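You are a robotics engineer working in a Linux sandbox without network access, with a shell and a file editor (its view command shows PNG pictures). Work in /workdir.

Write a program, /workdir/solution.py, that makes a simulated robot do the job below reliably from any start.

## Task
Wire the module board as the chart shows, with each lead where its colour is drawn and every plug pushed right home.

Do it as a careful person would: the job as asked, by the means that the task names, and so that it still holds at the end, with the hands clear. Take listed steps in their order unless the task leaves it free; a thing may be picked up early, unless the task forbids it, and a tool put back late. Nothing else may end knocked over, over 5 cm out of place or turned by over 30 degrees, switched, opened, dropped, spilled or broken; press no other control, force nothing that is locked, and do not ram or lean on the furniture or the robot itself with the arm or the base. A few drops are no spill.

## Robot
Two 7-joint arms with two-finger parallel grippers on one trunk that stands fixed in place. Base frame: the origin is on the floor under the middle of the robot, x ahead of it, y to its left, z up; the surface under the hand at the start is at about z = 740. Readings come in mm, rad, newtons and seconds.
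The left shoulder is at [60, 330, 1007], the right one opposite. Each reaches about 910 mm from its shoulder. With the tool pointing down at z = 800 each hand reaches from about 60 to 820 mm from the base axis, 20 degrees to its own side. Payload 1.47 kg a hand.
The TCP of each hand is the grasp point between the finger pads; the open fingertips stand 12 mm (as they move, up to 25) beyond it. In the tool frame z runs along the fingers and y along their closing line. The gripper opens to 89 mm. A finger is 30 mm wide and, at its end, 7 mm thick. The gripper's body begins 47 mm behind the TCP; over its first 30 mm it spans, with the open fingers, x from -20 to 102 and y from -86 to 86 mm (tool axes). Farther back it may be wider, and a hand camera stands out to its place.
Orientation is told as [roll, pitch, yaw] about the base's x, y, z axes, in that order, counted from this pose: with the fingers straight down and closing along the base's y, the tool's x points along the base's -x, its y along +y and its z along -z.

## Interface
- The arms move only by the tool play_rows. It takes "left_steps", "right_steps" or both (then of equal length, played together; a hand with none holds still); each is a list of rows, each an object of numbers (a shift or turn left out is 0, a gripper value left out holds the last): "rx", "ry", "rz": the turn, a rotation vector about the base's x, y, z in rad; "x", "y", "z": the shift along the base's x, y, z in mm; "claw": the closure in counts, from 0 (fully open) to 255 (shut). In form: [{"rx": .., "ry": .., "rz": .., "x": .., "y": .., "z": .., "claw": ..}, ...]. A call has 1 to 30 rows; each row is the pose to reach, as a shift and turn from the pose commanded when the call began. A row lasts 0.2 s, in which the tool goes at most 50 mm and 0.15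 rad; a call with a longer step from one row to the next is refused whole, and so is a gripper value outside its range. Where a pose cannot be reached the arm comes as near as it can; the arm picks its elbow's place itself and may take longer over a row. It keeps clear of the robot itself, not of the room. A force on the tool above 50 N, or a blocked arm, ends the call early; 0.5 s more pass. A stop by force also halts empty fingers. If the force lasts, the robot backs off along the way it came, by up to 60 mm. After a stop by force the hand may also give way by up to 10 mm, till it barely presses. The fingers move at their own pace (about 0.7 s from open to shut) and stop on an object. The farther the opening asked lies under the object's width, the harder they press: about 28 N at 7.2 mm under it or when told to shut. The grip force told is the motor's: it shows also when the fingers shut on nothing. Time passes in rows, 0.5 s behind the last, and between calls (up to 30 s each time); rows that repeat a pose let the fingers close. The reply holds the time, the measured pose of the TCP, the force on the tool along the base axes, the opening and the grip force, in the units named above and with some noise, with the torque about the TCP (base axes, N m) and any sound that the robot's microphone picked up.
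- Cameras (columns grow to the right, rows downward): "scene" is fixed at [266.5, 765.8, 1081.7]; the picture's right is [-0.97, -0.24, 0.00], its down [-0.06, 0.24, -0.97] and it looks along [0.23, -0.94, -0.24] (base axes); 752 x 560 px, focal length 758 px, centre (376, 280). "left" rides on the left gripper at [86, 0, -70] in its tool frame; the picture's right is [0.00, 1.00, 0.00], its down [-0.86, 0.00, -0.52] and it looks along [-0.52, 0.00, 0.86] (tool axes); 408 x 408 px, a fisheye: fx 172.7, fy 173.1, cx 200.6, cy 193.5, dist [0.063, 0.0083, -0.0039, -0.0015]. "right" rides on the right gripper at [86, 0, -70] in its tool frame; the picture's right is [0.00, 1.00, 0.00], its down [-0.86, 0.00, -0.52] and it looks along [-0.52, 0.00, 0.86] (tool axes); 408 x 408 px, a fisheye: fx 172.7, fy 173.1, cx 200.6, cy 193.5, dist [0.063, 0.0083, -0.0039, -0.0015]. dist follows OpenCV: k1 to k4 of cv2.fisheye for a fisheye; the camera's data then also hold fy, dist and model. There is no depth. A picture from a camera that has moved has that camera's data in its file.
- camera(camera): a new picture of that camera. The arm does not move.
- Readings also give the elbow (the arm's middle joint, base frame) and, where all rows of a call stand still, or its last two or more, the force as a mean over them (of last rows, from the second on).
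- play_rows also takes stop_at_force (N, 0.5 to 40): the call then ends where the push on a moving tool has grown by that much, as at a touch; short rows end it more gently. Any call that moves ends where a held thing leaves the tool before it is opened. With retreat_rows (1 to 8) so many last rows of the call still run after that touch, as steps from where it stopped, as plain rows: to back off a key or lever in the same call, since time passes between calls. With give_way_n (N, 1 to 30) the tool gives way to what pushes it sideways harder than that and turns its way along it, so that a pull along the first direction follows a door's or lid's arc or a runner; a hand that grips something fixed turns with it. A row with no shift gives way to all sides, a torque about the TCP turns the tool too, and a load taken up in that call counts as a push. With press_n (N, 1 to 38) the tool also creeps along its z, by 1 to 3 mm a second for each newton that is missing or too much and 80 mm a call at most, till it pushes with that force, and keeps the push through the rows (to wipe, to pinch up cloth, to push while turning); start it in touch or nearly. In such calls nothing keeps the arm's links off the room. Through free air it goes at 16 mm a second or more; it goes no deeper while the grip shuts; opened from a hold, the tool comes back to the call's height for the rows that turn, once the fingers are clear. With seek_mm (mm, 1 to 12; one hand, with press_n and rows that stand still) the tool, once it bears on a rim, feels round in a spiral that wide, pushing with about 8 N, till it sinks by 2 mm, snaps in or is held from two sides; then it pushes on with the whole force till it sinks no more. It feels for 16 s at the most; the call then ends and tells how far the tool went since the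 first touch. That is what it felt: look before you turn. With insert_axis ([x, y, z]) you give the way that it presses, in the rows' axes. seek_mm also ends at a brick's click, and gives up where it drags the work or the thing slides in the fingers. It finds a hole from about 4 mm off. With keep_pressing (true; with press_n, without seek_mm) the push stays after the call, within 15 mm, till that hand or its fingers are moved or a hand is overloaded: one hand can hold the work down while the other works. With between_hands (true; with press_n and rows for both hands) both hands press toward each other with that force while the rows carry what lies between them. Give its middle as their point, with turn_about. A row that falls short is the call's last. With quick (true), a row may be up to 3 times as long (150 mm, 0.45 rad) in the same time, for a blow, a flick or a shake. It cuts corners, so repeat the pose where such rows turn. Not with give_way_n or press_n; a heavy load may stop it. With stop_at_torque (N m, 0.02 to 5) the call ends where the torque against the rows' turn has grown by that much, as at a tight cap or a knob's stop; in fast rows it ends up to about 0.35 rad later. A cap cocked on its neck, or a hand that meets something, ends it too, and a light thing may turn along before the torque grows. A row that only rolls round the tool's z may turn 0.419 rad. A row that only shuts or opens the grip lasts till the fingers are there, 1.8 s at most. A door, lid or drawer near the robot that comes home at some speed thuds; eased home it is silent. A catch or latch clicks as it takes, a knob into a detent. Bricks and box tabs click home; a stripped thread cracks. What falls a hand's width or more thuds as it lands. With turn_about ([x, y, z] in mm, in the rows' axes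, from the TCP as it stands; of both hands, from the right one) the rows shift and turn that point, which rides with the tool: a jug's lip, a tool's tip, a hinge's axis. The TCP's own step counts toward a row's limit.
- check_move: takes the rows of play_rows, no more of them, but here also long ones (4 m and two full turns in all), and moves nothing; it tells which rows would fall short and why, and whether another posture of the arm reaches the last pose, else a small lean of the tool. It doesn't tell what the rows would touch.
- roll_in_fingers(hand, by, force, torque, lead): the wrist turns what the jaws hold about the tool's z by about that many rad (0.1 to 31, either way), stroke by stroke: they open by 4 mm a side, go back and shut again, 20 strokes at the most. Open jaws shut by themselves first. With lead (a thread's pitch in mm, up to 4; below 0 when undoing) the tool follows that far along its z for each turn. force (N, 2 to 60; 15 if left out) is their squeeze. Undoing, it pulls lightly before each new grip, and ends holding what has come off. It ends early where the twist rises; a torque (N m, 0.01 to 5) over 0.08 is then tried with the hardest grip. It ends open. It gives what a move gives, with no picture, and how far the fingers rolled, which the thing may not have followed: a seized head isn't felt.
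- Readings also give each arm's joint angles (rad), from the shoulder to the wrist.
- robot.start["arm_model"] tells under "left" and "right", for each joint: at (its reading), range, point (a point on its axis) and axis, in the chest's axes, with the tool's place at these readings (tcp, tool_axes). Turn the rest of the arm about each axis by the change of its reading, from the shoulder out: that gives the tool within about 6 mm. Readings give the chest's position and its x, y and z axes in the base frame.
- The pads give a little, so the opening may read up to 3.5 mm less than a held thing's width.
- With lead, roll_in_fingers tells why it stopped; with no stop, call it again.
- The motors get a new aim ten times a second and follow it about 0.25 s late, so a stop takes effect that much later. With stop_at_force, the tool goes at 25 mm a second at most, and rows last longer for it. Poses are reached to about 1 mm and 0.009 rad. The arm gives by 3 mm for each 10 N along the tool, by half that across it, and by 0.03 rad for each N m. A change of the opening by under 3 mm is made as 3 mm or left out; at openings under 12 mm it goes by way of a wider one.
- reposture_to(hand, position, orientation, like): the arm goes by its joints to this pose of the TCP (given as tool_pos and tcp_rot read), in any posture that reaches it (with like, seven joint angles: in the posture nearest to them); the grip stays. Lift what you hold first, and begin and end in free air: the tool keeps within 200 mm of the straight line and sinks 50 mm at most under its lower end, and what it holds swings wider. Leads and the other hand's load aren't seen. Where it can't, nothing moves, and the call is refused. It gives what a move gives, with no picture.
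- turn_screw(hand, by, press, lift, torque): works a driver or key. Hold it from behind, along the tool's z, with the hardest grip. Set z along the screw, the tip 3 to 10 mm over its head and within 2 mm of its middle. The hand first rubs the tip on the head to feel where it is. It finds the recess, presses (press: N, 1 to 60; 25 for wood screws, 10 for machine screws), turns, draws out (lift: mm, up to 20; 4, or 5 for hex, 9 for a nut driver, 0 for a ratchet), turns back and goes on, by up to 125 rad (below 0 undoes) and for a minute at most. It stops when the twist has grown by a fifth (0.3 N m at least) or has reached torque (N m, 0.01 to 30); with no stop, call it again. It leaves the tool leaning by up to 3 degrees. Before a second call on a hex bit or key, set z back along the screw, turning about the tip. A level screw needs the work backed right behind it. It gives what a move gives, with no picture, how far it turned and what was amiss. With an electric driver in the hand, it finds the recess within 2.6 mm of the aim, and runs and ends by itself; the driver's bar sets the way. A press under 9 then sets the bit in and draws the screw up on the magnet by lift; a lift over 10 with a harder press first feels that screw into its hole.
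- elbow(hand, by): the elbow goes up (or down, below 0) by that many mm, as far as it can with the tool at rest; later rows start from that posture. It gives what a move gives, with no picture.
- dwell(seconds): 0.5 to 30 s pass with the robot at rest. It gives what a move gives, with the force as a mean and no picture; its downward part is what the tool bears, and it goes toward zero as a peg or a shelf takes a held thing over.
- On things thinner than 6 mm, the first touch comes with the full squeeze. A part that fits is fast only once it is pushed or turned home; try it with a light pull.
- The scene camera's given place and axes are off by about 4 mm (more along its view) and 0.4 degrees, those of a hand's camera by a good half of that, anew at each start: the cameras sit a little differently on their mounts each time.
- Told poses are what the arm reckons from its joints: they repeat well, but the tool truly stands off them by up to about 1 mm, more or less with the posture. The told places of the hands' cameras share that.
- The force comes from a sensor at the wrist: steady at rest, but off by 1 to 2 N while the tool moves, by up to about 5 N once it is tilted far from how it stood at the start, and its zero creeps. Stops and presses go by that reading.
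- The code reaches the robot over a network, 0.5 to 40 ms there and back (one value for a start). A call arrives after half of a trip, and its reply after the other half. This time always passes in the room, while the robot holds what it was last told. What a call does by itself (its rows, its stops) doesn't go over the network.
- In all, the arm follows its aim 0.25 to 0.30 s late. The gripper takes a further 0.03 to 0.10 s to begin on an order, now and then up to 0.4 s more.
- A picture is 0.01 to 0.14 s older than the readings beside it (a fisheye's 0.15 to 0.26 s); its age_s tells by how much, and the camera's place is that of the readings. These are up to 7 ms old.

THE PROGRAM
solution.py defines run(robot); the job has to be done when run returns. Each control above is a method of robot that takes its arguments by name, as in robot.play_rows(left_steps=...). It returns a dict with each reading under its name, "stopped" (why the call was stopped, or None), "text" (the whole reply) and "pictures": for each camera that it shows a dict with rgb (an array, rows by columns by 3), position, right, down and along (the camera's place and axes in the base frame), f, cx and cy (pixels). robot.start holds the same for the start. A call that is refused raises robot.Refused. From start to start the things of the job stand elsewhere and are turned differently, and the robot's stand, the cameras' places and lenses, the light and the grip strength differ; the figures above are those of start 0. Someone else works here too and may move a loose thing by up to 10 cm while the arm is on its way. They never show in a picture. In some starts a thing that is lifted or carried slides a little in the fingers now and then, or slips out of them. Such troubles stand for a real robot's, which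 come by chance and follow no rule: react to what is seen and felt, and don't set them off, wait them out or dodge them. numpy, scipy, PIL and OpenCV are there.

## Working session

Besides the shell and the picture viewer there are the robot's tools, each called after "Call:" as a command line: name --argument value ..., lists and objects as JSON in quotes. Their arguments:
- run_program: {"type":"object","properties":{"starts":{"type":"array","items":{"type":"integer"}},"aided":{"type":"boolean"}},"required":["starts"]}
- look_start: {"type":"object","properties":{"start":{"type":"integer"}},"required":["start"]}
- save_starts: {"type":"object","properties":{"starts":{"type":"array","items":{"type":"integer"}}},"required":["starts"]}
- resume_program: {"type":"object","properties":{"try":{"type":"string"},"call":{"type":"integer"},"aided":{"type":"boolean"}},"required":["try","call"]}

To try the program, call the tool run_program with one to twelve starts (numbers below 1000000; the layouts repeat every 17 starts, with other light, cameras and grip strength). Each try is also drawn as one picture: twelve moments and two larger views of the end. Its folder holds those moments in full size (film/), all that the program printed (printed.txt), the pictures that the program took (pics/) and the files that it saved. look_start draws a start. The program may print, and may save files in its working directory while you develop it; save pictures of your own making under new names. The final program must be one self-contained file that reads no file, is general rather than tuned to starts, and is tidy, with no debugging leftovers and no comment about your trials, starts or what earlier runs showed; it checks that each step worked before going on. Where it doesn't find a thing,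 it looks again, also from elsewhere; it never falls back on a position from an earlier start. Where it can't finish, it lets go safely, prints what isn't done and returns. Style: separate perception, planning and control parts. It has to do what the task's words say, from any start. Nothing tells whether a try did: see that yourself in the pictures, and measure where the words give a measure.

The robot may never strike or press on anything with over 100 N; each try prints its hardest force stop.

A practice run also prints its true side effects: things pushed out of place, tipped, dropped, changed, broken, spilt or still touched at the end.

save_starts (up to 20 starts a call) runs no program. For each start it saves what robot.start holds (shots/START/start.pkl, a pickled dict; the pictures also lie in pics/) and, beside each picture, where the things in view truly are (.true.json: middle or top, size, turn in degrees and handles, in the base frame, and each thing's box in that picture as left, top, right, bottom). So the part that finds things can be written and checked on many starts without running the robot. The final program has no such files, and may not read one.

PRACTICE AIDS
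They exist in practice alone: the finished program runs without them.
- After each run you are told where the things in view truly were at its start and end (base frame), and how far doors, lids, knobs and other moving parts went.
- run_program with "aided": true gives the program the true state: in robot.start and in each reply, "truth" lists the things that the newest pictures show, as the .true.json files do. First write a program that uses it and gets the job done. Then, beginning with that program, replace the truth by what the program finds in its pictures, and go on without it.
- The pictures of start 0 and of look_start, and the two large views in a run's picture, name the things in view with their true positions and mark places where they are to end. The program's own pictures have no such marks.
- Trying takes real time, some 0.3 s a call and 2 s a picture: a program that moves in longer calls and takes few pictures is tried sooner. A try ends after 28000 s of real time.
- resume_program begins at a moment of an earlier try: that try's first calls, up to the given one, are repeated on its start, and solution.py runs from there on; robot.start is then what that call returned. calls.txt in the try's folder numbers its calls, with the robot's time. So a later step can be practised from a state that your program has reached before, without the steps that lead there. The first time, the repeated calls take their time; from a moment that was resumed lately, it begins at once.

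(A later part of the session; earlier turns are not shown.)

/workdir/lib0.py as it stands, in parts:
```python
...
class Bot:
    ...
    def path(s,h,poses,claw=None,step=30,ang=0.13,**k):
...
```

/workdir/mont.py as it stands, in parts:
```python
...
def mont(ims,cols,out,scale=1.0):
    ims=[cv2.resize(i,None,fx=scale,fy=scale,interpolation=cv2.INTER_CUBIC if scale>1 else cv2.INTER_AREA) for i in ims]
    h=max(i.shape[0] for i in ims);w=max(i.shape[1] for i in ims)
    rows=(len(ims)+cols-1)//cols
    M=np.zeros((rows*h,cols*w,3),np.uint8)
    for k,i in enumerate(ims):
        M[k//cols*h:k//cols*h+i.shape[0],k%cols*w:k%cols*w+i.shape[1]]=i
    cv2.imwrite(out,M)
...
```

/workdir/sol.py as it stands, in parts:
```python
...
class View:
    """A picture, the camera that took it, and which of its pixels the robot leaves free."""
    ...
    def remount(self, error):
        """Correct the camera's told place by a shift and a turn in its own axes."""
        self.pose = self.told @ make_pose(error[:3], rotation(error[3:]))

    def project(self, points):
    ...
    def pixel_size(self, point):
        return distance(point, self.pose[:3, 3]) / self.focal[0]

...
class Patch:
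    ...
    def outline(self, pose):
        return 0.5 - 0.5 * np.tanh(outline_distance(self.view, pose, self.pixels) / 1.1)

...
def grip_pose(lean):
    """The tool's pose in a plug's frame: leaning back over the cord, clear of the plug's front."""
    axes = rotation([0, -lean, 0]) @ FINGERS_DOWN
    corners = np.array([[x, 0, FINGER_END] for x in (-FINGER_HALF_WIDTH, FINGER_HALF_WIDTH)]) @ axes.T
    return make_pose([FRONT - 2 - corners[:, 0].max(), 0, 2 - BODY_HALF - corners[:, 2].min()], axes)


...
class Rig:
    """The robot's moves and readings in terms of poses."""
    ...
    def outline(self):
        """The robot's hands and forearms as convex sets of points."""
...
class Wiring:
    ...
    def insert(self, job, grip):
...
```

```bash
cd /workdir && cat src/p4.py src/p5.py src/dbg.py build.py sm.sh vw.py
```

```text
# ======================================================================================
# Control
# ======================================================================================

def floats(values):
    return [float(value) for value in values]


class Rig:
    """The robot's moves and readings in terms of poses."""

    def __init__(self, robot):
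        self.robot = robot
        self.state = robot.start
        self.arms = {side: Arm(robot.start, side) for side in SIDES}

    def tool(self, side):
        axes = Rotation.from_euler("xyz", self.state[side + "_tcp_rot"]).as_matrix() @ FINGERS_DOWN
        return make_pose(self.state[side + "_tool_pos"], axes)

    def joints(self, side):
        return np.array(self.state[side + "_joint angles"])

    def gap(self, side):
        return self.state[side + "_finger_gap"]

    def force(self, side):
        return np.array(self.state.get(side + "_mean force", self.state[side + "_wrist_force"]))

    def balls(self, side):
        """Balls that enclose an arm and its hand as they stand."""
        middles, radii = self.arms[side].balls(self.joints(side))
        hand = carried(self.tool(side), [[0, 0, -100], [0, 0, -30], [90, 0, -80]])
        return np.vstack([middles, hand]), np.r_[radii, 60, 65, 25]

    def obstacles(self):
        """For each arm, the balls of the other one."""
        return {"left": self.balls("right"), "right": self.balls("left")}

    def outline(self):
        """The robot's hands and forearms as convex sets of points."""
        ball = unit([p for p in itertools.product((-1, 0, 1), repeat=3) if any(p)])
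        parts = []
        for side, arm in self.arms.items():
            parts += [carried(self.tool(side), part) for part in hand_parts(round(self.gap(side)))]
            balls = [middle + radius * ball for middle, radius in zip(*arm.balls(self.joints(side)))]
            parts += [np.vstack(pair) for pair in zip(balls, balls[1:])]
        return parts

    def picture(self, camera):
        """A picture of the robot at rest, and the robot's outline at that time."""
        if camera in SIDES:
            self.state = self.robot.dwell(seconds=0.5)
        reply = self.robot.camera(camera=camera)
        note_picture(self, camera, reply)  #DBG
        return View(camera, reply["pictures"][camera], self.outline())

    def play(self, side, rows, **options):
        """Play rows on one hand; tells whether they ran to their end."""
        self.state = self.robot.play_rows(**{side + "_steps": rows}, **options)
        note_move(self, side, "rows%d" % len(rows), options)  #DBG
        return not self.state["stopped"]

    def slide(self, side, goal, step=25.0, **options):
        """Move the tool straight to a pose; tells whether it got there."""
        now = self.tool(side)
        move = np.r_[goal[:3, 3] - now[:3, 3], rotation_vector(goal[:3, :3] @ now[:3, :3].T)]
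        count = int(min(28, max(np.linalg.norm(move[:3]) / step, np.linalg.norm(move[3:]) / 0.1))) + 1
        rows = [dict(zip(("x", "y", "z", "rx", "ry", "rz"), floats(move * k / count)))
                for k in range(1, count + 1)]
        return self.play(side, rows, **options) and distance(self.tool(side)[:3, 3], goal[:3, 3]) < 5

    def set_gap(self, side, gap):
        claw = int(np.clip(255 * (1 - gap / 89), 0, 255))
        self.play(side, [{"claw": claw}] * 2)

    def press(self, side, force, **options):
        """Push straight down with a force; tells whether a click was heard."""
        self.play(side, [{}] * 7, press_n=force, insert_axis=[0, 0, -1], **options)
        return "snap" in self.state["text"] or "click" in self.state["text"]

    def swing(self, side, joints, tool=None, splits=3):
        """Go by the joints to a posture, in legs the robot accepts; tells whether it got there."""
        arm, start = self.arms[side], self.joints(side)
        tool = arm.forward(joints)[0] if tool is None else tool
        if np.all(np.abs(joints - start) < [0.9, 0.9, 0.9, 0.9, 1.7, 1.2, 2.6]):
            angles = Rotation.from_matrix(tool[:3, :3] @ FINGERS_DOWN).as_euler("xyz")
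            try:
                self.state = self.robot.reposture_to(hand=side, position=floats(tool[:3, 3]),
                                                     orientation=floats(angles), like=floats(joints))
                note_move(self, side, "swing", joints.round(2))  #DBG
                return not self.state["stopped"]
            except self.robot.Refused:
                log("REFUSED", side, joints.round(2))  #DBG
                splits -= 1
                if splits < 0:
                    return False
        return (self.swing(side, (start + joints) / 2, None, splits)
                and self.swing(side, joints, tool, splits))


# ======================================================================================
# The job
# ======================================================================================

# Places for the cameras' calibration: x, y toward the hand's own side, height over the bench,
# heading toward its own side, lean, and turn of the camera about the fingers.
CALIBRATION_SPOTS = ((-70, 130, 150, -10, 10, 0), (-110, 60, 170, -20, 15, 90),
                     (-190, 90, 220, -15, 52, 180), (-70, 130, 130, -25, 50, 180),
                     (-150, -20, 190, -10, 45, 180), (-60, 0, 190, -10, 10, 0))


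class Wiring:
    """Looks, plans and acts until the board is wired."""

    def __init__(self, robot):
        self.rig = Rig(robot)
        self.bench = None
        self.mounts, self.whites = {}, {}
        self.parked = set()
        self.failures = Counter()

    # ---- Getting about ---------------------------------------------------------------

    def move_to(self, side, tool, joints=None):
        """Take the empty hand to a pose; tells whether it got there."""
        rig, arm = self.rig, self.rig.arms[side]
        start, obstacles = rig.joints(side), rig.obstacles()[side]
        goals = [joints]
        if joints is None:
            goals = [goal for goal in [arm.solve(tool, start), *arm.postures(tool)] if goal is not None
                     and arm_clearance(self.bench, arm, goal, obstacles) > 5]
            goals.sort(key=lambda goal: np.abs(goal - start).max() + 2 * goal[2] ** 2)
        self.parked.discard(side)
        for goal in goals:
            path = plan_transit(self.bench, arm, rig.joints(side), goal, obstacles)
            if path and all(rig.swing(side, posture, tool if posture is goal else None)
                            for posture in path):
                return True
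        log("NO WAY", side, tool[:3, 3].round(), len(goals))  #DBG
        return False

    def park(self, side):
        if side not in self.parked and self.move_to(side, park_pose(side)):
            self.parked.add(side)

    def take_turn(self, side):
        """Get the other arm out of this one's way."""
        self.park("left" if side == "right" else "right")

    # ---- Looking ---------------------------------------------------------------------

    def look(self, camera):
        view = self.rig.picture(camera)
        view.remount(self.mounts.get(camera, np.zeros(6)))
        return view

    def sights(self, views, colour):
        seated = [plug for plug in self.bench.seated.values() if plug.colour == colour]
        return [Sight(view, colour, self.whites[view.camera], self.bench.board, seated)
                for view in views if view.camera in self.whites]

    def get_bearings(self):
        """Find the board, calibrate the cameras on it and read the chart."""
        rig = self.rig
        for side in SIDES:
            rig.set_gap(side, OPEN)
        views = [self.look(camera) for camera in (*SIDES, "scene")]
        board = find_board(views)
        if board is None:
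            raise Unfinished("the module board was not found")
        self.bench, heights = Bench(board), []
        for side, sign in SIDES.items():
            self.take_turn(side)
            for x, y, height, heading, lean, turn in CALIBRATION_SPOTS[:4]:
                spot = viewpoint(board, x, sign * y, height, sign * heading, lean, sign * turn)
                if self.move_to(side, spot):
                    views.append(self.look(side))
            board = calibrate(views, board, 3)[0]
            self.bench = Bench(board)
            heights.append(self.feel_height(side))
        board[2, 3] = np.mean(heights)
        board, self.mounts, useful, error = calibrate(views, board, 0.15)
        for camera in useful:
            self.whites[camera] = white_of([view for view in views if view.camera == camera], board)
        readings = Counter(read_chart(view, board, self.whites[view.camera])
                           for view in views if view.camera in self.whites)
        log("BOARD", board[:3, 3].round(2), round(heading_of(board) / DEG, 2), dict(useful), error, readings.values())  #DBG
        log("MOUNTS", {k: np.r_[v[:3], v[3:] / DEG].round(2) for k, v in self.mounts.items()})  #DBG
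        note_state(self)  #DBG
        del readings[None]
        if not readings:
            raise Unfinished("the chart could not be read")
        self.bench = Bench(board, readings.most_common(1)[0][0])
        return views

    def feel_height(self, side):
        """The height of the sockets' rims, felt with the fingertips."""
        rig, board = self.rig, self.bench.board
        y = SIDES[side] * SOCKETS[2:4, 1].mean()
        spot = viewpoint(board, 0, y, 0, -20 * SIDES[side] * 0, 30, 180)
        tips = carried(spot, hand_points(OPEN))
        lowest = tips[np.argmin(tips[:, 2])]
        spot = shifted(spot, carried(board, [0, y, 0]) - [lowest[0], spot[1, 3], lowest[2]])
        self.move_to(side, shifted(spot, 50 * UP))
        rig.slide(side, shifted(spot, 8 * UP))
        rig.slide(side, shifted(spot, -8 * UP), step=2, stop_at_force=3)
        height = carried(rig.tool(side), hand_points(OPEN))[:, 2].min() + rig.force(side)[2] * 0.25
        log("FELT", side, round(height, 2))  #DBG
        rig.slide(side, shifted(spot, 50 * UP))
        return height

    def survey(self, views):
        """Find the loose plugs in these views."""
        bench = self.bench
        bench.loose = [plug for colour in COLOURS if bench.open_sockets(colour) for plug in find_plugs(
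            colour, self.sights(views, colour), bench.board, len(bench.open_sockets(colour)))]
        note_plugs("SURVEY", bench, bench.loose)  #DBG

    def look_over(self, side, y, wide=False):
        """Views of the bench around a place along the board."""
        views = []
        for spot in ((-245, y, 135, 0, 28, 180), (-90, y, 190, 0, 10, 0))[:1 + wide]:
            if self.move_to(side, viewpoint(self.bench.board, *spot)):
                views.append(self.look(side))
        return views + [self.look("scene")]

    # ---- One plug --------------------------------------------------------------------

    def choose(self):
        bench, rig = self.bench, self.rig
        begun = {plug.colour for plug in bench.seated.values()}
        obstacles = {side: park_balls(rig.arms["left" if side == "right" else "right"]) for side in SIDES}
        for second in (True, False):
            jobs = [job for plug in bench.loose if (plug.colour in begun) == second
                    and self.failures[plug.colour] < 2 for job in insertion_jobs(bench, plug)]
            job = cheapest(bench, rig.arms, jobs, obstacles)
            if job is not None:
                return job
            if second and any(p.colour in begun for p in bench.loose): log("NO SECOND", len(jobs))  #DBG
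        return None

    def close_in(self, job, views):
        """Bring the hand over the plug, and measure the plug anew on the way."""
        rig, side, arm = self.rig, job.side, self.rig.arms[job.side]
        self.take_turn(side)
        plug, close = job.plug, []
        for height in (HOVER, LIFT):
            tool = shifted(level(plug.pose) @ job.grip, height * UP)
            joints = arm.solve(tool, job.route[1][1])
            if joints is None or not self.move_to(side, tool, joints):
                raise Setback("no way to the plug")
            close.append(self.look(side))
            pose, match = fit_plug(self.sights(close + views, plug.colour), self.bench.board,
                                   plug.middle, heading_of(plug.pose), pitch_of(plug.pose))
            plug.pose, plug.match = pose, match
            note_plugs("CLOSE", self.bench, [plug])  #DBG
            if match < 0.55:
                raise Setback("the plug is not where it was")
        return job

    def take(self, job):
        rig, side = self.rig, job.side
        rig.set_gap(side, job.opening)
        rig.slide(side, shifted(job.grasp, 20 * UP))
        if not rig.slide(side, job.grasp, step=6, stop_at_force=6):
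            log("TOUCHED", (rig.tool(side)[:3, 3] - job.grasp[:3, 3]).round(1))  #DBG
        rig.set_gap(side, 0)
        if not HELD_GAP - 2 < rig.gap(side) < HELD_GAP * 2 ** 0.5 + 1:
            rig.set_gap(side, OPEN)
            rig.slide(side, shifted(rig.tool(side), LIFT * UP))
            raise Setback("the plug is not between the fingers")
        return np.linalg.inv(level(job.plug.pose)) @ rig.tool(side)

    def carry(self, job, grip):
        rig, side = self.rig, job.side
        rig.slide(side, job.route[1][0], step=15)
        for tool, joints in job.route[2:-1]:
            if not rig.swing(side, joints, tool):
                raise Setback("the arm was held up")
            if rig.gap(side) < HELD_GAP - 3:
                raise Setback("the plug slipped out of the fingers")

    def insert(self, job, grip):
        rig, side = self.rig, job.side
        home = job.goal @ job.grip
        rig.slide(side, shifted(home, (TIP - FRONT + 8) * UP))
        self.look(side), self.look("scene")  #DBG
        note_hold(self, job)  #DBG
        rig.slide(side, shifted(home, 7 * UP), step=4, stop_at_force=8)
        short = rig.tool(side)[2, 3] - home[2, 3]
        log("ENTER", round(short, 1))  #DBG
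        clicked = rig.press(side, 22, **({"seek_mm": 6} if short > 11 else {}))
        if not clicked:
            clicked = rig.press(side, 28)
        log("PRESSED", clicked, (rig.tool(side)[:3, 3] - home[:3, 3]).round(1))  #DBG
        rig.set_gap(side, OPEN)
        rig.slide(side, rig.tool(side) @ make_pose([0, 0, -75]))
        if clicked:
            self.bench.seated[job.socket] = Plug(job.plug.colour, job.goal)

    def run(self):
        views = self.get_bearings()
        side, y = "right", 0
        for _ in range(16):
            if len(self.bench.seated) == len(SOCKETS):
                return
            views = self.look_over(side, y)
            self.survey(views)
            if len(self.bench.loose) + len(self.bench.seated) < len(SOCKETS):
                views = self.look_over(side, y, True)
                self.survey(views)
            job = self.choose()
            if job is None:
                log("NO JOB")  #DBG
                return
            note_job(self, job)  #DBG
            try:
                self.close_in(job, views)
                grip = self.take(job)
                self.carry(job, grip)
                self.insert(job, grip)
            except Setback as setback:
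                log("SETBACK", setback)  #DBG
                self.failures[job.plug.colour] += 1
                self.rig.set_gap(job.side, OPEN)
            side, y = job.side, 0.6 * SOCKETS[job.socket, 1]


def run(robot):
    try:
        Wiring(robot).run()
    except Unfinished as reason:
        print("Not finished:", reason)


# ---------------- debugging (stripped from the final program) ----------------
import pickle, time, traceback
np.set_printoptions(precision=2, suppress=True, linewidth=250)
_LOG = []
_G = dict(n=0, calls=0, truth={}, t0=time.time())
def log(*a):
    if not _LOG: _LOG.append(open('log.txt', 'w'))
    _LOG[0].write(' '.join(str(x) for x in a).replace('array', '').replace('np.float64','') + '\n'); _LOG[0].flush()
def _truth(reply):
    T = reply.get('truth')
    if T is None: return None
    if isinstance(T, dict): T = T.get('things', T)
    return [t for t in T if t['name'].endswith('plug')]
def note_move(rig, side, what, extra):
    r = rig.state
    lines = [l for l in r['text'].split('\n') if l and not l.startswith(('left_', 'right_', 'chest', 'time')) and 'joints allow' not in l]
    log(f"   t={r['time']:.1f} {side[0]} {what}", np.array(r[side + '_tool_pos']), 'F', rig.force(side), 'gap', r[side + '_finger_gap'], 'q', rig.joints(side),
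        'dq%.2f' % np.abs(rig.joints(side) - extra).max() if what == 'swing' else extra or '', 'el', np.array(r[side + '_elbow']).round(), '|'.join(lines)[:260])
def note_picture(rig, camera, reply):
    _G['n'] += 1
    p = dict(reply['pictures'][camera]); p['rgb'] = cv2.imencode('.png', np.asarray(p['rgb']))[1]
    T = _truth(reply)
    if T is not None: _G['truth'] = T
    st = {k: v for k, v in rig.state.items() if k not in ('pictures', 'truth', 'arm_model')}
    pickle.dump((camera, p, st, T), open('v%03d.pkl' % _G['n'], 'wb'))
    log('  PIC', _G['n'], camera)
def note_state(w):
    pickle.dump((w.bench.board, w.mounts, w.whites, {k: v for k, v in w.rig.robot.start.items() if k != 'pictures'}), open('state.pkl', 'wb'))
def note_plugs(tag, bench, plugs):
    for p in plugs:
        T = [t for t in _G['truth'] if t['name'] == p.colour + ' plug']
        e = ''
        if T:
            q = min(T, key=lambda t: distance(t['centre'], p.middle)); e = 'err %s tilt %s' % ((p.middle - q['centre']).round(1), q.get('tilt'))
        log(tag, p.colour, within(bench.board, p.middle).round(), 'h%.0f p%.0f m%.2f' % (heading_of(p.pose) / DEG, pitch_of(p.pose) / DEG, p.match), e)
def note_job(w, j):
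    log('JOB t=%.0f real=%.0f' % (w.rig.state['time'], time.time() - _G['t0']), j.plug.colour, within(w.bench.board, j.plug.middle).round(), 'h%.0f' % (heading_of(j.plug.pose) / DEG), j.side, 'lean%.0f' % (j.lean / DEG), 'open', j.opening, '->', j.socket,
        'face%.0f' % (wrap(heading_of(j.route[-2][0] @ np.linalg.inv(j.grip) @ aimed([0,0,0],0,-np.pi/2)) - np.pi) / DEG) if j.socket is not None else within(w.bench.board, j.goal[:3, 3]).round(), 'turn%.0f' % (j.turn / DEG), 'cost%.1f' % j.cost)
def note_hold(w, j):
    T = [t for t in _G['truth'] if t['name'] == j.plug.colour + ' plug']
    if T:
        want = (w.rig.tool(j.side) @ np.linalg.inv(j.grip))[:3, 3]
        q = min(T, key=lambda t: distance(t['centre'], want))
        log('HOLD true-expected', (q['centre'] - want).round(1), 'tilt', q.get('tilt'), 'others', [(within(w.bench.board, t['centre']).round(), t.get('tilt')) for t in T if t is not q])
_run = run
def run(robot):
    try:
        _run(robot)
    except Exception:
        log(traceback.format_exc()); print('CRASH', traceback.format_exc()[-300:])
    log('END real=%.0f' % (time.time() - _G['t0']))
import sys,glob,re
final='final' in sys.argv
out=''
for f in sorted(glob.glob('/workdir/src/p[0-9].py')):
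    out+=open(f).read()
if final:
    out=''.join(l for l in out.splitlines(True) if '#DBG' not in l)
else:
    out+=open('/workdir/src/dbg.py').read()
open('/workdir/sol.py','w').write(out)
if 'put' in sys.argv or final: open('/workdir/solution.py','w').write(out)
#!/bin/bash
for d in "$@"; do echo "== $d"; grep -E "^(JOB|SETBACK|END|NO|REFUSED|FELT|BOARD|HOLD|ENTER|PRESSED|TOUCHED|Trace|[A-Za-z]*Error)|leant|stopped in" $d/log.txt | grep -v "stop_at_force" | cut -c1-170; done
import sys,pickle,cv2,numpy as np
from mont import mont
d=sys.argv[1]; cols=int(sys.argv[2]); sc=float(sys.argv[3]); ims=[]
for n in sys.argv[4:]:
    c,p,st,T=pickle.load(open(f'{d}/v{int(n):03d}.pkl','rb')); im=cv2.imdecode(p['rgb'],1)[...,::-1].copy()
    if c=='scene': im=cv2.resize(im,None,fx=408/560,fy=408/560,interpolation=cv2.INTER_AREA)
    cv2.putText(im,n,(2,14),0,.5,(0,255,255)); ims.append(im)
mont(ims,cols,'v/m.png',sc)
```

```bash
cd /workdir && ls runs && ls runs/013_start0 | head -30 && grep -v "swing\|PIC\|SURVEY\|CLOSE" runs/013_start0/log.txt | sed -e 's/ q \[[^]]*\]//' -e 's/ el \[[^]]*\]//' | cut -c1-330 | sed -n 18,130p
```

```text
002_start0
003_start0
004_start0
005_start0
006_start0
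007_start0
007_start11
007_start8
008_start0
009_start0
010_start0
011_start0
012_start0
013_start0
013_start3
013_start7
calls.txt
film
film.png
log.txt
pics
printed.txt
solution.py
state.pkl
v001.pkl
v002.pkl
v003.pkl
v004.pkl
v005.pkl
v006.pkl
v007.pkl
v008.pkl
v009.pkl
v010.pkl
v011.pkl
v012.pkl
v013.pkl
v014.pkl
v015.pkl
v016.pkl
v017.pkl
v018.pkl
v019.pkl
v020.pkl
v021.pkl
v022.pkl
   t=87.6 r rows4 [542.1 -35.6 816.2] F [ 0.3 -0.3 -0.4] gap 14.0  
   t=98.7 r rows1 [626.5  23.3 829.2] F [0.8 0.1 0.2] gap 14.0  
HOLD true-expected [ 0.5 -0.5 -1.7] tilt 1 others [(([-60.,  49., -20.]), 59)]
   t=101.3 r rows5 [627.3  24.  815.5] F [-0.4 -0.7  6.3] gap 14.0 {'stop_at_force': 8} 
ENTER 11.0
   t=103.8 r rows7 [627.1  24.  804.9] F [-1.27 -1.41  9.23] gap 14.0 {'press_n': 22, 'insert_axis': [0, 0, -1], 'seek_mm': 6} the right tool went since the first touch: [-0.2, -0.2, -10.7]|heard: snap|stopped in row 7 (right hand): it sank and bears again, or is held from two sides; the commanded pose is now the measured one
PRESSED True [ 0.7 -0.1  0.4]
   t=104.9 r rows2 [627.1  24.  804.8] F [0.64 0.18 0.58] gap 30.0  
   t=106.2 r rows4 [561.4  24.5 840.4] F [0.7 0.  0.4] gap 30.0  
JOB t=109 real=82 blue [-53.  53. -23.] h174 left lean14 open 30.0 -> 6 face0 turn7 cost4.0
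   t=122.6 l rows2 [602.7   1.5 824.5] F [-0.14 -0.22 -0.15] gap 29.6  
   t=124.1 l rows1 [602.4   0.4 800.3] F [ 0.   0.  -0.1] gap 29.6  
   t=125.5 l rows4 [602.1   0.6 780. ] F [0.1 0.  0.1] gap 29.6 {'stop_at_force': 6} 
   t=126.8 l rows2 [601.6   0.2 779.8] F [-0.02 -0.1   0.54] gap 0.0  
   t=128.9 l rows2 [601.6   0.2 779.8] F [-0.1  -0.21 -0.08] gap 30.0  
   t=129.9 l rows2 [601.5   0.9 824.3] F [ 0.2  0.1 -0.6] gap 30.0  
SETBACK the plug is not between the fingers
   t=130.8 l rows2 [601.6   0.9 824.2] F [-0.04 -0.13 -0.2 ] gap 30.0  
JOB t=134 real=101 blue [-54.  48. -24.] h178 left lean14 open 30.0 -> 6 face0 turn3 cost2.4
   t=142.7 l rows2 [604.1  -2.1 821.9] F [-0.23 -0.07 -0.23] gap 30.0  
   t=143.6 l rows1 [604.7  -2.6 797. ] F [-0.6  0.  -0.5] gap 30.0  
   t=144.9 l rows4 [604.9  -2.5 777.2] F [-0.4 -0.1 -0.3] gap 30.0 {'stop_at_force': 6} 
   t=146.3 l rows2 [604.8  -2.4 777.4] F [-0.33  0.49  0.05] gap 16.0  
   t=147.4 l rows3 [603.9  -1.9 821.5] F [-0.3  0.1 -0.3] gap 15.6  
   t=155.2 l rows1 [ 628.1 -123.7  824.6] F [ 1.1  1.2 -0.7] gap 15.6  
HOLD true-expected [ 4.1 -2.6 -0.8] tilt 4 others [(([ 1., 74., 11.]), 1)]
   t=158.0 l rows5 [ 629.9 -124.8  815.3] F [ 1.3  1.3 -0.1] gap 15.6 {'stop_at_force': 8} stopped in row 5 (left hand): the force on the tool changed by as much as was asked; the commanded pose now lies on the row's line, as far along as the tool got
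ENTER 15.7
   t=175.1 l rows7 [ 635.5 -120.2  812.8] F [0.12 1.19 6.6 ] gap 14.0 {'press_n': 22, 'insert_axis': [0, 0, -1], 'seek_mm': 6} the left tool went since the first touch: [5.8, 4.1, -2.4]
   t=177.1 l rows7 [ 638.8 -122.   811. ] F [-5.34  7.02 21.64] gap 14.0 {'press_n': 28, 'insert_axis': [0, 0, -1]} 
PRESSED False [10.5  1.9 11.4]
   t=177.9 l rows2 [ 634.6 -122.1  795.6] F [-4.02  5.57 22.21] gap 20.0  stops so far: 1, the hardest at 50 N|stopped in row 1 (left hand): the force on the tool passed its limit at 50 N (the readings are from after the stop); the commanded pose is now the measured one
   t=179.2 l rows3 [ 561.1 -120.8  812.4] F [ 1.3  1.  -1. ] gap 20.0  stops so far: 1, the hardest at 50 N
NO SECOND 0
JOB t=182 real=157 red [-129.  218.  -29.] h-13 left lean30 open 30.0 -> 0 face0 turn-167 cost3.4
   t=197.9 l rows2 [505.7 171.  817. ] F [ 0.43 -0.28 -0.38] gap 30.0  stops so far: 1, the hardest at 50 N
   t=198.6 l rows1 [506.3 170.7 792.1] F [ 0.2 -0.1 -0.1] gap 30.0  stops so far: 1, the hardest at 50 N
   t=200.0 l rows4 [506.4 170.6 772.5] F [ 0.5 -0.4 -0.4] gap 30.0 {'stop_at_force': 6} stops so far: 1, the hardest at 50 N
   t=201.1 l rows2 [506.3 170.6 772.7] F [ 0.16 -0.37 -0.07] gap 14.0  stops so far: 1, the hardest at 50 N
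   t=202.3 l rows3 [505.7 171.  817.5] F [ 0.3  0.3 -0.9] gap 14.0  stops so far: 1, the hardest at 50 N
   t=209.8 l rows1 [625.  170.  828.6] F [ 1.2  0.5 -0.5] gap 14.0  stops so far: 1, the hardest at 50 N
HOLD true-expected [ 1.8 -0.2 -2.1] tilt 1 others [(([-57., 238., -27.]), 78)]
   t=212.6 l rows5 [625.8 170.4 819.4] F [ 1.   1.4 -0.7] gap 14.0 {'stop_at_force': 8} stops so far: 1, the hardest at 50 N|stopped in row 5 (left hand): the force on the tool changed by as much as was asked; the commanded pose now lies on the row's line, as far along as the tool got
ENTER 14.9
   t=216.2 l rows7 [624.7 169.6 803.3] F [-1.09  1.79  9.34] gap 14.0 {'press_n': 22, 'insert_axis': [0, 0, -1], 'seek_mm': 6} the left tool went since the first touch: [-1.1, -0.6, -13.0]|heard: snap|stops so far: 1, the hardest at 50 N|stopped in row 7 (left hand): it sank and bears again, or is held from two sides; the comman
PRESSED True [-1.  -0.5 -1.2]
   t=217.4 l rows2 [624.7 169.6 803.3] F [ 1.32  1.01 -0.53] gap 30.0  stops so far: 1, the hardest at 50 N
   t=218.7 l rows4 [557.2 168.6 835.3] F [ 1.1  0.6 -0.4] gap 30.0  stops so far: 1, the hardest at 50 N
JOB t=223 real=196 blue [ -5. -39.  38.] h-86 right lean30 open 30.0 -> 6 face0 turn-94 cost1.1
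SETBACK the plug is not where it was
   t=233.7 r rows2 [645.9 -87.1 954.2] F [-0.52 -0.24  0.54] gap 30.0  stops so far: 1, the hardest at 50 N
JOB t=239 real=208 red [-50. 245. -24.] h-179 left lean22 open 30.0 -> 2 face15 turn14 cost3.4
   t=251.9 l rows2 [606.7 194.4 825.6] F [-0.28 -0.08 -0.49] gap 30.0  stops so far: 1, the hardest at 50 N
   t=252.9 l rows2 [607.1 192.9 799.7] F [-0.2 -0.3 -0.2] gap 30.0  stops so far: 1, the hardest at 50 N
   t=254.2 l rows4 [606.7 194.3 779. ] F [-0.1  0.1 -0.5] gap 30.0 {'stop_at_force': 6} stops so far: 1, the hardest at 50 N
   t=255.4 l rows2 [606.8 194.6 779.3] F [-0.21  0.27 -0.3 ] gap 14.4  stops so far: 1, the hardest at 50 N
   t=256.7 l rows4 [606.9 195.4 823.8] F [ 0.  -0.3 -0.8] gap 14.4  stops so far: 1, the hardest at 50 N
   t=264.9 l rows1 [626.5  65.9 826. ] F [ 1.4  1.7 -0.2] gap 14.4  stops so far: 1, the hardest at 50 N
HOLD true-expected [ 3.4  1.6 -0.1] tilt 2 others [(([  2., 220.,  11.]), 1)]
   t=267.5 l rows5 [627.2  64.7 812. ] F [0.1 1.  4.3] gap 14.4 {'stop_at_force': 8} stops so far: 1, the hardest at 50 N
ENTER 9.7
   t=269.4 l rows7 [627.5  64.5 805.2] F [-6.98  3.8  16.68] gap 14.4 {'press_n': 22, 'insert_axis': [0, 0, -1]} stops so far: 1, the hardest at 50 N
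   t=271.4 l rows7 [627.4  64.6 804.1] F [-11.94   5.96  26.38] gap 14.4 {'press_n': 28, 'insert_axis': [0, 0, -1]} stops so far: 1, the hardest at 50 N
PRESSED False [ 0.  -1.3  1.8]
   t=273.4 l rows2 [627.1  64.7 804. ] F [1.57 1.45 0.3 ] gap 30.0  stops so far: 1, the hardest at 50 N
   t=274.6 l rows3 [559.5  46.9 812.4] F [1.4 1.8 0. ] gap 30.0  stops so far: 1, the hardest at 50 N
NO SECOND 0
JOB t=278 real=249 yellow [-100. -133.  -29.] h-8 right lean30 open 30.0 -> 4 face15 turn-157 cost3.9
   t=292.1 r rows2 [ 536.4 -180.3  817. ] F [ 0.17 -0.13  0.62] gap 30.0  stops so far: 1, the hardest at 50 N
   t=292.9 r rows1 [ 537.4 -180.7  792.5] F [ 0.3 -0.1  0.9] gap 30.0  stops so far: 1, the hardest at 50 N
   t=294.2 r rows4 [ 536.5 -180.8  772.2] F [ 0.3 -0.3  0.3] gap 30.0 {'stop_at_force': 6} stops so far: 1, the hardest at 50 N
   t=295.6 r rows2 [ 536.2 -180.8  771.9] F [ 0.28 -0.19  0.34] gap 14.0  stops so far: 1, the hardest at 50 N
   t=296.9 r rows4 [ 535.4 -181.3  816.9] F [-0.1 -0.1  0. ] gap 14.0  stops so far: 1, the hardest at 50 N
   t=305.3 r rows1 [628.  -32.7 828.4] F [0.4 0.4 0.6] gap 14.0  stops so far: 1, the hardest at 50 N
HOLD true-expected [ 0.2  0.  -2. ] tilt 1 others [(([-72., -73., -23.]), 67)]
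   t=308.0 r rows5 [628.3 -31.9 815.7] F [1.  0.2 5.9] gap 14.0 {'stop_at_force': 8} stops so far: 1, the hardest at 50 N
ENTER 11.2
   t=310.5 r rows7 [628.1 -32.3 804.9] F [-1.11 -0.95  9.71] gap 14.0 {'press_n': 22, 'insert_axis': [0, 0, -1], 'seek_mm': 6} the right tool went since the first touch: [-0.3, -0.4, -10.7]|heard: snap|stops so far: 1, the hardest at 50 N|stopped in row 7 (right hand): it sank and bears again, or is held from two sides; the comm
PRESSED True [ 0.6 -0.1  0.4]
   t=311.6 r rows2 [628.1 -32.3 804.8] F [0.58 0.48 0.56] gap 30.0  stops so far: 1, the hardest at 50 N
   t=313.0 r rows4 [563.9 -50.1 840.4] F [0.6 0.2 0.7] gap 30.0  stops so far: 1, the hardest at 50 N
JOB t=317 real=284 yellow [-72. -71. -21.] h-149 right lean30 open 30.0 -> 1 face-30 turn-61 cost3.7
   t=325.8 r rows2 [ 582.9 -120.   828.8] F [ 0.12 -0.14  0.71] gap 30.0  stops so far: 1, the hardest at 50 N
   t=326.8 r rows2 [ 582.9 -119.7  803.7] F [-0.1  0.   1. ] gap 30.0  stops so far: 1, the hardest at 50 N
   t=328.1 r rows4 [ 583.3 -120.6  783.9] F [-0.1 -0.3  0.7] gap 30.0 {'stop_at_force': 6} stops so far: 1, the hardest at 50 N
   t=329.2 r rows2 [ 583.5 -120.3  784.1] F [-0.04 -0.31  1.21] gap 14.8  stops so far: 1, the hardest at 50 N
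   t=330.6 r rows4 [ 582.1 -119.   829.5] F [-0.3  0.2  0.6] gap 14.8  stops so far: 1, the hardest at 50 N
   t=339.0 r rows1 [628.7 135.1 829.3] F [ 1.1 -0.2  0.9] gap 14.4  stops so far: 1, the hardest at 50 N
HOLD true-expected [ 0.3 -1.  -1.9] tilt 3 others [(([ 1., 24., 11.]), 1)]
   t=341.7 r rows5 [629.2 134.7 821.2] F [ 0.7 -0.2  1.3] gap 14.4 {'stop_at_force': 8} stops so far: 1, the hardest at 50 N|stopped in row 5 (right hand): the force on the tool changed by as much as was asked; the commanded pose now lies on the row's line, as far along as the tool got
ENTER 16.7
   t=345.7 r rows7 [629.5 136.3 803.5] F [-0.54 -1.1   8.93] gap 14.4 {'press_n': 22, 'insert_axis': [0, 0, -1], 'seek_mm': 6} the right tool went since the first touch: [-0.3, 1.9, -17.5]|heard: snap|stops so far: 1, the hardest at 50 N|stopped in row 7 (right hand): it sank and bears again, or is held from two sides; the comma
PRESSED True [ 0.4  2.1 -1. ]
   t=346.8 r rows2 [629.5 136.3 803.5] F [ 1.06 -0.06  0.94] gap 30.0  stops so far: 1, the hardest at 50 N
   t=348.1 r rows4 [571.3 170.6 836.4] F [ 1.1 -0.3  0.5] gap 30.0  stops so far: 1, the hardest at 50 N
NO SECOND 0
JOB t=352 real=327 green [-151. -191.  -29.] h34 right lean30 open 30.0 -> 8 face0 turn146 cost4.6
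   t=367.3 r rows2 [ 487.2 -248.8  817.6] F [0.08 0.22 0.52] gap 30.0  stops so far: 1, the hardest at 50 N
   t=368.2 r rows2 [ 486.5 -249.4  791.7] F [-0.2  0.3  0.5] gap 30.0  stops so far: 1, the hardest at 50 N
   t=369.6 r rows4 [ 486.9 -249.4  771.9] F [ 0.  -0.1  0.4] gap 30.0 {'stop_at_force': 6} stops so far: 1, the hardest at 50 N
   t=370.7 r rows2 [ 486.9 -249.4  771.9] F [ 0.09 -0.04  0.43] gap 14.0  stops so far: 1, the hardest at 50 N
   t=372.0 r rows4 [ 487.5 -250.   817.8] F [ 0.3  0.3 -0.1] gap 14.0  stops so far: 1, the hardest at 50 N
   t=381.9 r rows1 [ 626.6 -222.1  828.7] F [0.7 0.3 0.2] gap 14.0  stops so far: 1, the hardest at 50 N
HOLD true-expected [ 0.1  0.1 -0.5] tilt 0 others [(([ -84., -179.,  -25.]), 73)]
   t=385.0 r rows5 [ 627.3 -222.   815.4] F [0.  0.1 1.7] gap 14.0 {'stop_at_force': 8} stops so far: 1, the hardest at 50 N|stopped in row 5 (right hand): the force on the tool changed by as much as was asked; the commanded pose now lies on the row's line, as far along as the tool got
ENTER 10.9
   t=386.9 r rows7 [ 627.3 -222.   803.3] F [-5.42 -1.45 13.11] gap 14.0 {'press_n': 22, 'insert_axis': [0, 0, -1]} heard: snap|stops so far: 1, the hardest at 50 N
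PRESSED True [-0.2 -0.1 -1.2]
   t=388.9 r rows2 [ 627.2 -222.   803.3] F [0.73 0.41 0.73] gap 30.0  stops so far: 1, the hardest at 50 N
   t=390.2 r rows4 [ 561.2 -222.4  828.6] F [0.9 0.4 0.3] gap 30.0  stops so far: 1, the hardest at 50 N
JOB t=394 real=366 green [ -84. -178.  -23.] h-148 right lean22 open 30.0 -> 5 face0 turn-31 cost1.7
   t=403.1 r rows2 [ 572.8 -225.8  825.2] F [ 0.18 -0.3   0.71] gap 30.0  stops so far: 1, the hardest at 50 N
   t=404.1 r rows2 [ 572.4 -226.9  800.1] F [-0.1  0.1  0.9] gap 30.0  stops so far: 1, the hardest at 50 N
```

```bash
cd /workdir && for s in 0 3 7; do echo "== $s"; grep -E "^(JOB|SETBACK|HOLD|PRESSED|TOUCHED|CLOSE)|PIC" runs/013_start$s/log.txt | awk '/PIC/{p=$2;next} {print "#"p, $0}' | sed -e 's/real=[0-9]* //' -e 's/others.*//' -e 's/true-expected//' | grep -v "^#[0-9]* CLOSE.*tilt 90" | cut -c1-100 | tail -n +$([ $s = 0 ] && echo 45 || echo 1) | grep -v "XXX" | awk 'BEGIN{ORS=""} /JOB/{print "\n"} {print $0 " | "}' | sed -e 's/CLOSE [a-z]* /C/g' | cut -c1-330; done
```

```text
== 0
#76 C[-96.  15. -24.] h132 p20 m0.84 err [-0.6 -0.3  0.7] tilt 72 | #78 HOLD  [ 2.6 -0.4  0.5] tilt 5  | #78 PRESSED True [-3.4  0.2 -4.4] | 
== 3

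#13 JOB t=65 green [-105. -213.  -29.] h16 right lean30 open 30.0 -> 8 face0 turn164 cost3.4 | #17 HOLD  [-0.4  0.6  1.2] tilt 0  | #17 PRESSED True [-1.4 -0.8 -1.2] | 
#19 JOB t=105 blue [-128.   -1.  -29.] h-10 left lean30 open 30.0 -> 3 face0 turn-170 cost3.6 | #23 HOLD  [-1.1  0.1  0.6] tilt 0  | #23 PRESSED False [-0.2 -0.5  2.4] | 
#25 JOB t=150 blue [-80.  49. -19.] h-169 left lean30 open 30.0 -> 3 face15 turn4 cost1.1 | #26 C[-79.  49. -20.] h-168 p28 m0.84 err [ 0.7  0.6 -1.1] tilt 63 | #27 C[-79.  49. -20.] h-168 p28 m0.84 err [ 0.7  0.7 -1.1] tilt 63 | #29 HOLD  [-6.3 -1.2 -0.1] tilt 28  | #29 PRESSED False [-8.  -8.9 12.3] | 
#31 JOB t=187 green [ -34. -258.  -22.] h-107 right lean30 open 30.0 -> 5 face0 turn-73 cost1.0 | #32 C[ -31. -259.  -21.] h-146 p43 m0.77 err [-2.3 -1.5 -2.7] tilt 60 | #33 C[ -30. -258.  -20.] h-155 p33 m0.82 err [-0.7 -0.7 -2.2] tilt 60 | #33 TOUCHED [-0.3  0.2 16.8] | #33 SETBACK the plug is not between the fingers | 
#35 JOB t=212 green [ -33. -256.  -18.] h-131 right lean30 open 30.0 -> 5 face0 turn-49 cost0.7 | #36 C[ -30. -258.  -20.] h-154 p34 m0.77 err [-1.  -0.7 -1.8] tilt 60 | #37 C[ -29. -258.  -19.] h-156 p30 m0.78 err [ 0.2 -0.3 -1.4] tilt 60 | #37 TOUCHED [-0.   0.1 16.6] | #37 SETBACK the plug is not between the fingers | 
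#39 JOB t=235 blue [ 1. 74. 17.] h123 left lean30 open 30.0 -> 3 face0 turn57 cost2.0 | #40 C[ 2. 75. 17.] h117 p87 m0.59 err [1.6 0.9 0.8] tilt 1 | #41 C[ 2. 74. 16.] h106 p89 m0.55 err [1.5 0.4 0. ] tilt 1 | #41 SETBACK the plug is not where it was | 
#43 JOB t=256 blue [ 1. 74. 17.] h140 left lean30 open 30.0 -> 3 face0 turn40 cost1.7 | #44 C[ 2. 74. 17.] h113 p90 m0.61 err [2.2 0.6 1. ] tilt 1 | #45 C[ 1. 74. 17.] h-77 p89 m0.60 err [0.9 0.4 0.6] tilt 1 | #45 TOUCHED [-1.3  0.3  9.7] | #47 HOLD  [ 1.7 -0.  -4.4] tilt 43  | #47 PRESSED False [ 1.3  1.2 -1.7] | 
#49 JOB t=315 blue [-262.   18.   39.] h139 right lean30 open 30.0 -> 3 face-15 turn26 cost2.8 | #50 C[-263.   18.   38.] h-39 p89 m0.12 err [ -94.2 -184.9  -33.9] tilt 5 | #50 SETBACK the plug is not where it was | 
#54 JOB t=335 red [-156.  191.  -29.] h-21 left lean30 open 30.0 -> 0 face15 turn-144 cost4.1 | #58 HOLD  [-0.8 -0.7 -8. ] tilt 2  | #58 PRESSED True [-0.2 -0.4  7.8] | 
#60 JOB t=382 red [-66. 243. -23.] h-162 left lean30 open 30.0 -> 2 face0 turn-18 cost1.0 | #61 C[-66. 243. -23.] h-161 p20 m0.85 err [ 0.5  0.6 -1.5] tilt 71 | #62 C[-66. 243. -24.] h-161 p19 m0.83 err [ 0.5  0.6 -1.6] tilt 71 | #64 HOLD  [-1.6  0.4 -1.5] tilt 3  | #64 PRESSED True [-0.1 -1.   0.3] | 
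#66 JOB t=423 yellow [-145. -114.  -29.] h15 left lean30 open 30.0 -> 4 face0 turn-195 cost4.2 | #70 HOLD  [-1.9 -0.4 -1. ] tilt 0  | #70 PRESSED True [ 0.8 -0.6  1.2] | 
#72 JOB t=459 yellow [-97. -53. -23.] h-170 left lean30 open 30.0 -> 1 face15 turn5 cost1.3 | #73 C[-97. -53. -23.] h-170 p22 m0.84 err [ 1.4  1.3 -1.1] tilt 69 | #74 C[-97. -53. -23.] h-170 p22 m0.84 err [ 1.3  1.3 -1.1] tilt 69 | #76 HOLD  [-1.3 -0.2 -1.6] tilt 2  | #76 PRESSED False [ 2.9 -0.2  0.9] | 
#78 JOB t=496 black [-116.   99.  -29.] h-29 left lean30 open 30.0 -> 7 face15 turn-136 cost5.9 | #82 HOLD  [-0.8 -0.1 -2.5] tilt 0  | #82 PRESSED True [-0.7 -0.9  2.1] | 
#87 JOB t=549 yellow [ -6. 165.  28.] h55 left lean30 open 30.0 -> 1 face15 turn140 cost2.2 | #88 C[ -5. 165.  30.] h52 p17 m0.66 err [-4.3 -6.3 12.5] tilt 1 | #89 C[ -5. 166.  30.] h52 p20 m0.72 err [-3.7 -5.2 12.5] tilt 1 | #89 SETBACK the plug is not between the fingers | 
#91 JOB t=570 black [-66. 111. -29.] h103 right lean30 open 30.0 -> 9 face-15 turn62 cost3.7 | #95 HOLD  [-1.5  0.5  0.2] tilt 1  | #95 PRESSED True [-0.9  0.5 -0.2] | 
== 7

#13 JOB t=67 red [-86. 166. -29.] h-4 left lean30 open 30.0 -> 0 face15 turn-161 cost3.2 | #17 HOLD  [ 0.3 -0.  -0.1] tilt 1  | #17 PRESSED True [-0.8 -0.  -3. ] | 
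#19 JOB t=111 blue [-134.  -28.  -29.] h-20 left lean30 open 30.0 -> 3 face0 turn-160 cost3.4 | #23 HOLD  [-0.5 -0.5  0.4] tilt 2  | #23 PRESSED True [ 0.4 -0.1 -2. ] | 
#25 JOB t=151 blue [-86.  -3. -24.] h-147 left lean30 open 30.0 -> 6 face0 turn-33 cost0.6 | #26 C[-86.  -4. -25.] h-147 p19 m0.85 err [ 2.   0.6 -0.4] tilt 72 | #27 C[-86.  -4. -25.] h-147 p19 m0.86 err [ 1.9  0.5 -0.5] tilt 72 | #29 HOLD  [ 0.2  0.1 -1.1] tilt 3  | #29 PRESSED True [-1.4 -0.5 -1.6] | 
#31 JOB t=185 green [-105. -211.  -29.] h20 right lean30 open 30.0 -> 8 face0 turn160 cost3.5 | #35 HOLD  [-0.3  0.  -0.9] tilt 1  | #35 PRESSED True [-0.5  0.4 -2.2] | 
#37 JOB t=228 green [ -76. -211.  -25.] h-120 left lean30 open 30.0 -> 5 face0 turn-60 cost1.0 | #38 C[ -75. -211.  -25.] h-120 p16 m0.87 err [ 1.5  0.3 -0.2] tilt 75 | #39 C[ -75. -211.  -25.] h-120 p16 m0.88 err [ 1.5  0.3 -0.3] tilt 75 | #41 HOLD  [-0.9  0.  -0.8] tilt 4  | #41 PRESSED True [-2.  -0.4 -1.4] | 
#43 JOB t=273 yellow [-144. -136.  -29.] h-5 left lean30 open 30.0 -> 4 face0 turn-175 cost4.0 | #47 HOLD  [ 1.9 -0.1 -1.5] tilt 11  | #47 PRESSED True [-5.1  1.4 -4.2] | 
#49 JOB t=321 yellow [-97. -46. -21.] h-152 left lean30 open 30.0 -> 1 face15 turn-13 cost1.0 | #50 C[-97. -46. -20.] h-151 p29 m0.83 err [ 1.9  0.3 -1.2] tilt 61 | #51 C[-97. -46. -20.] h-151 p29 m0.83 err [ 1.8  0.2 -1.3] tilt 61 | #53 HOLD  [-1.3 -0.1 -0.7] tilt 1  | #53 PRESSED False [3.2 1.1 3.6] | 
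#55 JOB t=355 black [-130.  126.  -29.] h-18 left lean30 open 30.0 -> 7 face0 turn198 cost5.6 | #59 HOLD  [-0.1 -0.7 -0.3] tilt 1  | #59 PRESSED True [-1.6 -0.6 -0.4] | 
#61 JOB t=399 black [-102.   -1.  -27.] h153 left lean30 open 30.0 -> 9 face0 turn27 cost0.7 | #62 C[-102.   -1.  -27.] h152 p16 m0.81 err [ 0.6 -1.2 -2.5] tilt 76 | #63 C[-102.   -1.  -27.] h152 p15 m0.82 err [ 0.7 -1.2 -2.5] tilt 76 | #65 HOLD  [-0.7  0.4  1.6] tilt 1  | #65 PRESSED True [ 0.4 -0.8 -2.3] | 
```

View /workdir/runs/013_start0/film.png

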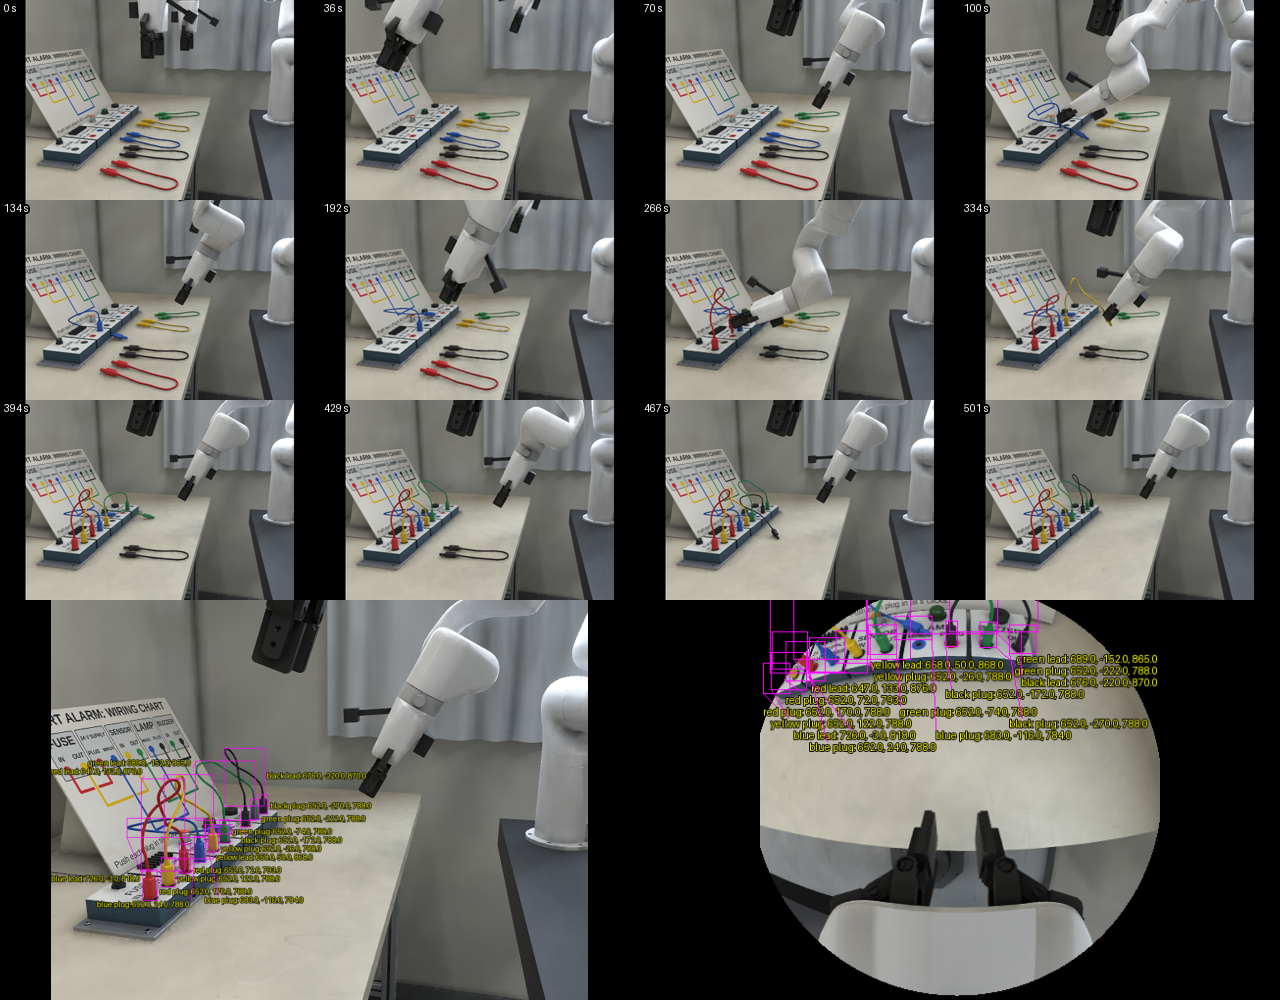

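```bash
cd /workdir && cat mont.py && cat t4.py | head -40 && cat > lib1.py <<'EOF'
import sys,pickle,glob,cv2,numpy as np
sys.path.insert(0,'/workdir')
import sol as S
from mont import mont
class FakeRobot:
    def __init__(s,start): s.start=start
def load(d):
    board,mounts,whites,start=pickle.load(open(d+'/state.pkl','rb'))
    rig=S.Rig(FakeRobot(start))
    def view(n):
        c,p,st,T=pickle.load(open(f'{d}/v{int(n):03d}.pkl','rb')); p=dict(p); p['rgb']=cv2.imdecode(p['rgb'],1)
        rig.state=st; v=S.View(c,p,rig.outline()); v.remount(mounts[c]); v.truth=T; v.state=st
        return v
    return board,mounts,whites,rig,view
def crop(v,point,half_mm=45,size=300,draw=()):
    c=v.project(np.array(point)); h=half_mm/v.pixel_size(np.array(point)); k=size/2/h
    M=np.array([[k,0,size/2-k*c[0]],[0,k,size/2-k*c[1]]])
    im=cv2.warpAffine(v.rgb.astype(np.uint8),M,(size,size),flags=cv2.INTER_CUBIC)[...,::-1].copy()
    for pts,col in draw:
        px=v.project(pts)*k+M[:,2]
        cv2.polylines(im,[(cv2.convexHull(px.astype(np.float32))*8).round().astype(np.int32)],True,col,1,cv2.LINE_AA,3)
    return im
EOF
python3 build.py; cat > t5.py <<'EOF'
from lib1 import *
ims=[]
for s,n,side in ((3,16,'right'),(3,28,'left'),(3,57,'left'),(7,46,'left'),(0,22,'left'),(7,58,'left')):
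    board,mounts,whites,rig,view=load(f'runs/013_start{s}')
    for m in (n,n+1):
        v=view(m)
        if m==n: side=v.camera
        tool=rig.tool(side); plug=tool@np.linalg.inv(S.grip_pose(30*S.DEG))
        im=crop(v,plug[:3,3],40,300)
        cv2.putText(im,f'{s}:{m} {v.camera}',(2,14),0,.5,(0,255,255)); ims.append(im)
mont(ims,4,'v/m.png',1)
EOF
python3 t5.py
```

```text
import sys,cv2,numpy as np
def mont(ims,cols,out,scale=1.0):
    ims=[cv2.resize(i,None,fx=scale,fy=scale,interpolation=cv2.INTER_CUBIC if scale>1 else cv2.INTER_AREA) for i in ims]
    h=max(i.shape[0] for i in ims);w=max(i.shape[1] for i in ims)
    rows=(len(ims)+cols-1)//cols
    M=np.zeros((rows*h,cols*w,3),np.uint8)
    for k,i in enumerate(ims):
        M[k//cols*h:k//cols*h+i.shape[0],k%cols*w:k%cols*w+i.shape[1]]=i
    cv2.imwrite(out,M)
if __name__=='__main__':
    mont([cv2.imread(f) for f in sys.argv[4:]],int(sys.argv[2]),sys.argv[1],float(sys.argv[3]))
from sol import *
import glob,json,pickle,time
np.set_printoptions(precision=2,suppress=True,linewidth=200)
def tool(r,h): return make_pose(r[h+'_tool_pos'],Rotation.from_euler('xyz',r[h+'_tcp_rot']).as_matrix()@FINGERS_DOWN)
def parts(r): return [carried(tool(r,h),p) for h in SIDES for p in hand_parts(round(r[h+'_finger_gap']))]
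W=('red', 'yellow', 'red', 'blue', 'yellow', 'green', 'blue', 'black', 'green', 'black')
for s in (0,3,15):
    st=pickle.load(open(f'shots/{s}/start.pkl','rb')); sv=[View(c,p,parts(st)) for c,p in st['pictures'].items()]
    T=[t for t in json.load(open(f'shots/{s}/pics/000_scene.true.json'))['things'] if t['name'].endswith('plug')]
    b=find_board(sv); B=Bench(b,W)
    B.loose=[Plug(t['name'].split()[0],aimed(t['centre'],(t['yaw']+90)*DEG)) for t in T]
    arms={h:Arm(st,h) for h in SIDES}
    ob={}
    for h,a in arms.items():
        park=viewpoint(np.eye(4),400,a.sign*340,1100,0,20,180); q=a.postures(park); ob['left' if h=='right' else 'right']=a.balls(q[0])
    print(s,b[:3,3],q)
    for p in B.loose:
        t=time.time(); J=list(insertion_jobs(B,p)); t1=time.time(); j=cheapest(B,arms,J,ob)
        print(' ',p.colour,within(b,p.middle).round(),round(heading_of(p.pose)/DEG),len(J),f'{t1-t:.2f} {time.time()-t1:.2f}',None if j is None else (j.side,round(j.lean/DEG),j.opening,j.socket,round(j.turn/DEG),round(float(j.cost),2),j.route[0][1],j.route[-1][1]))
```

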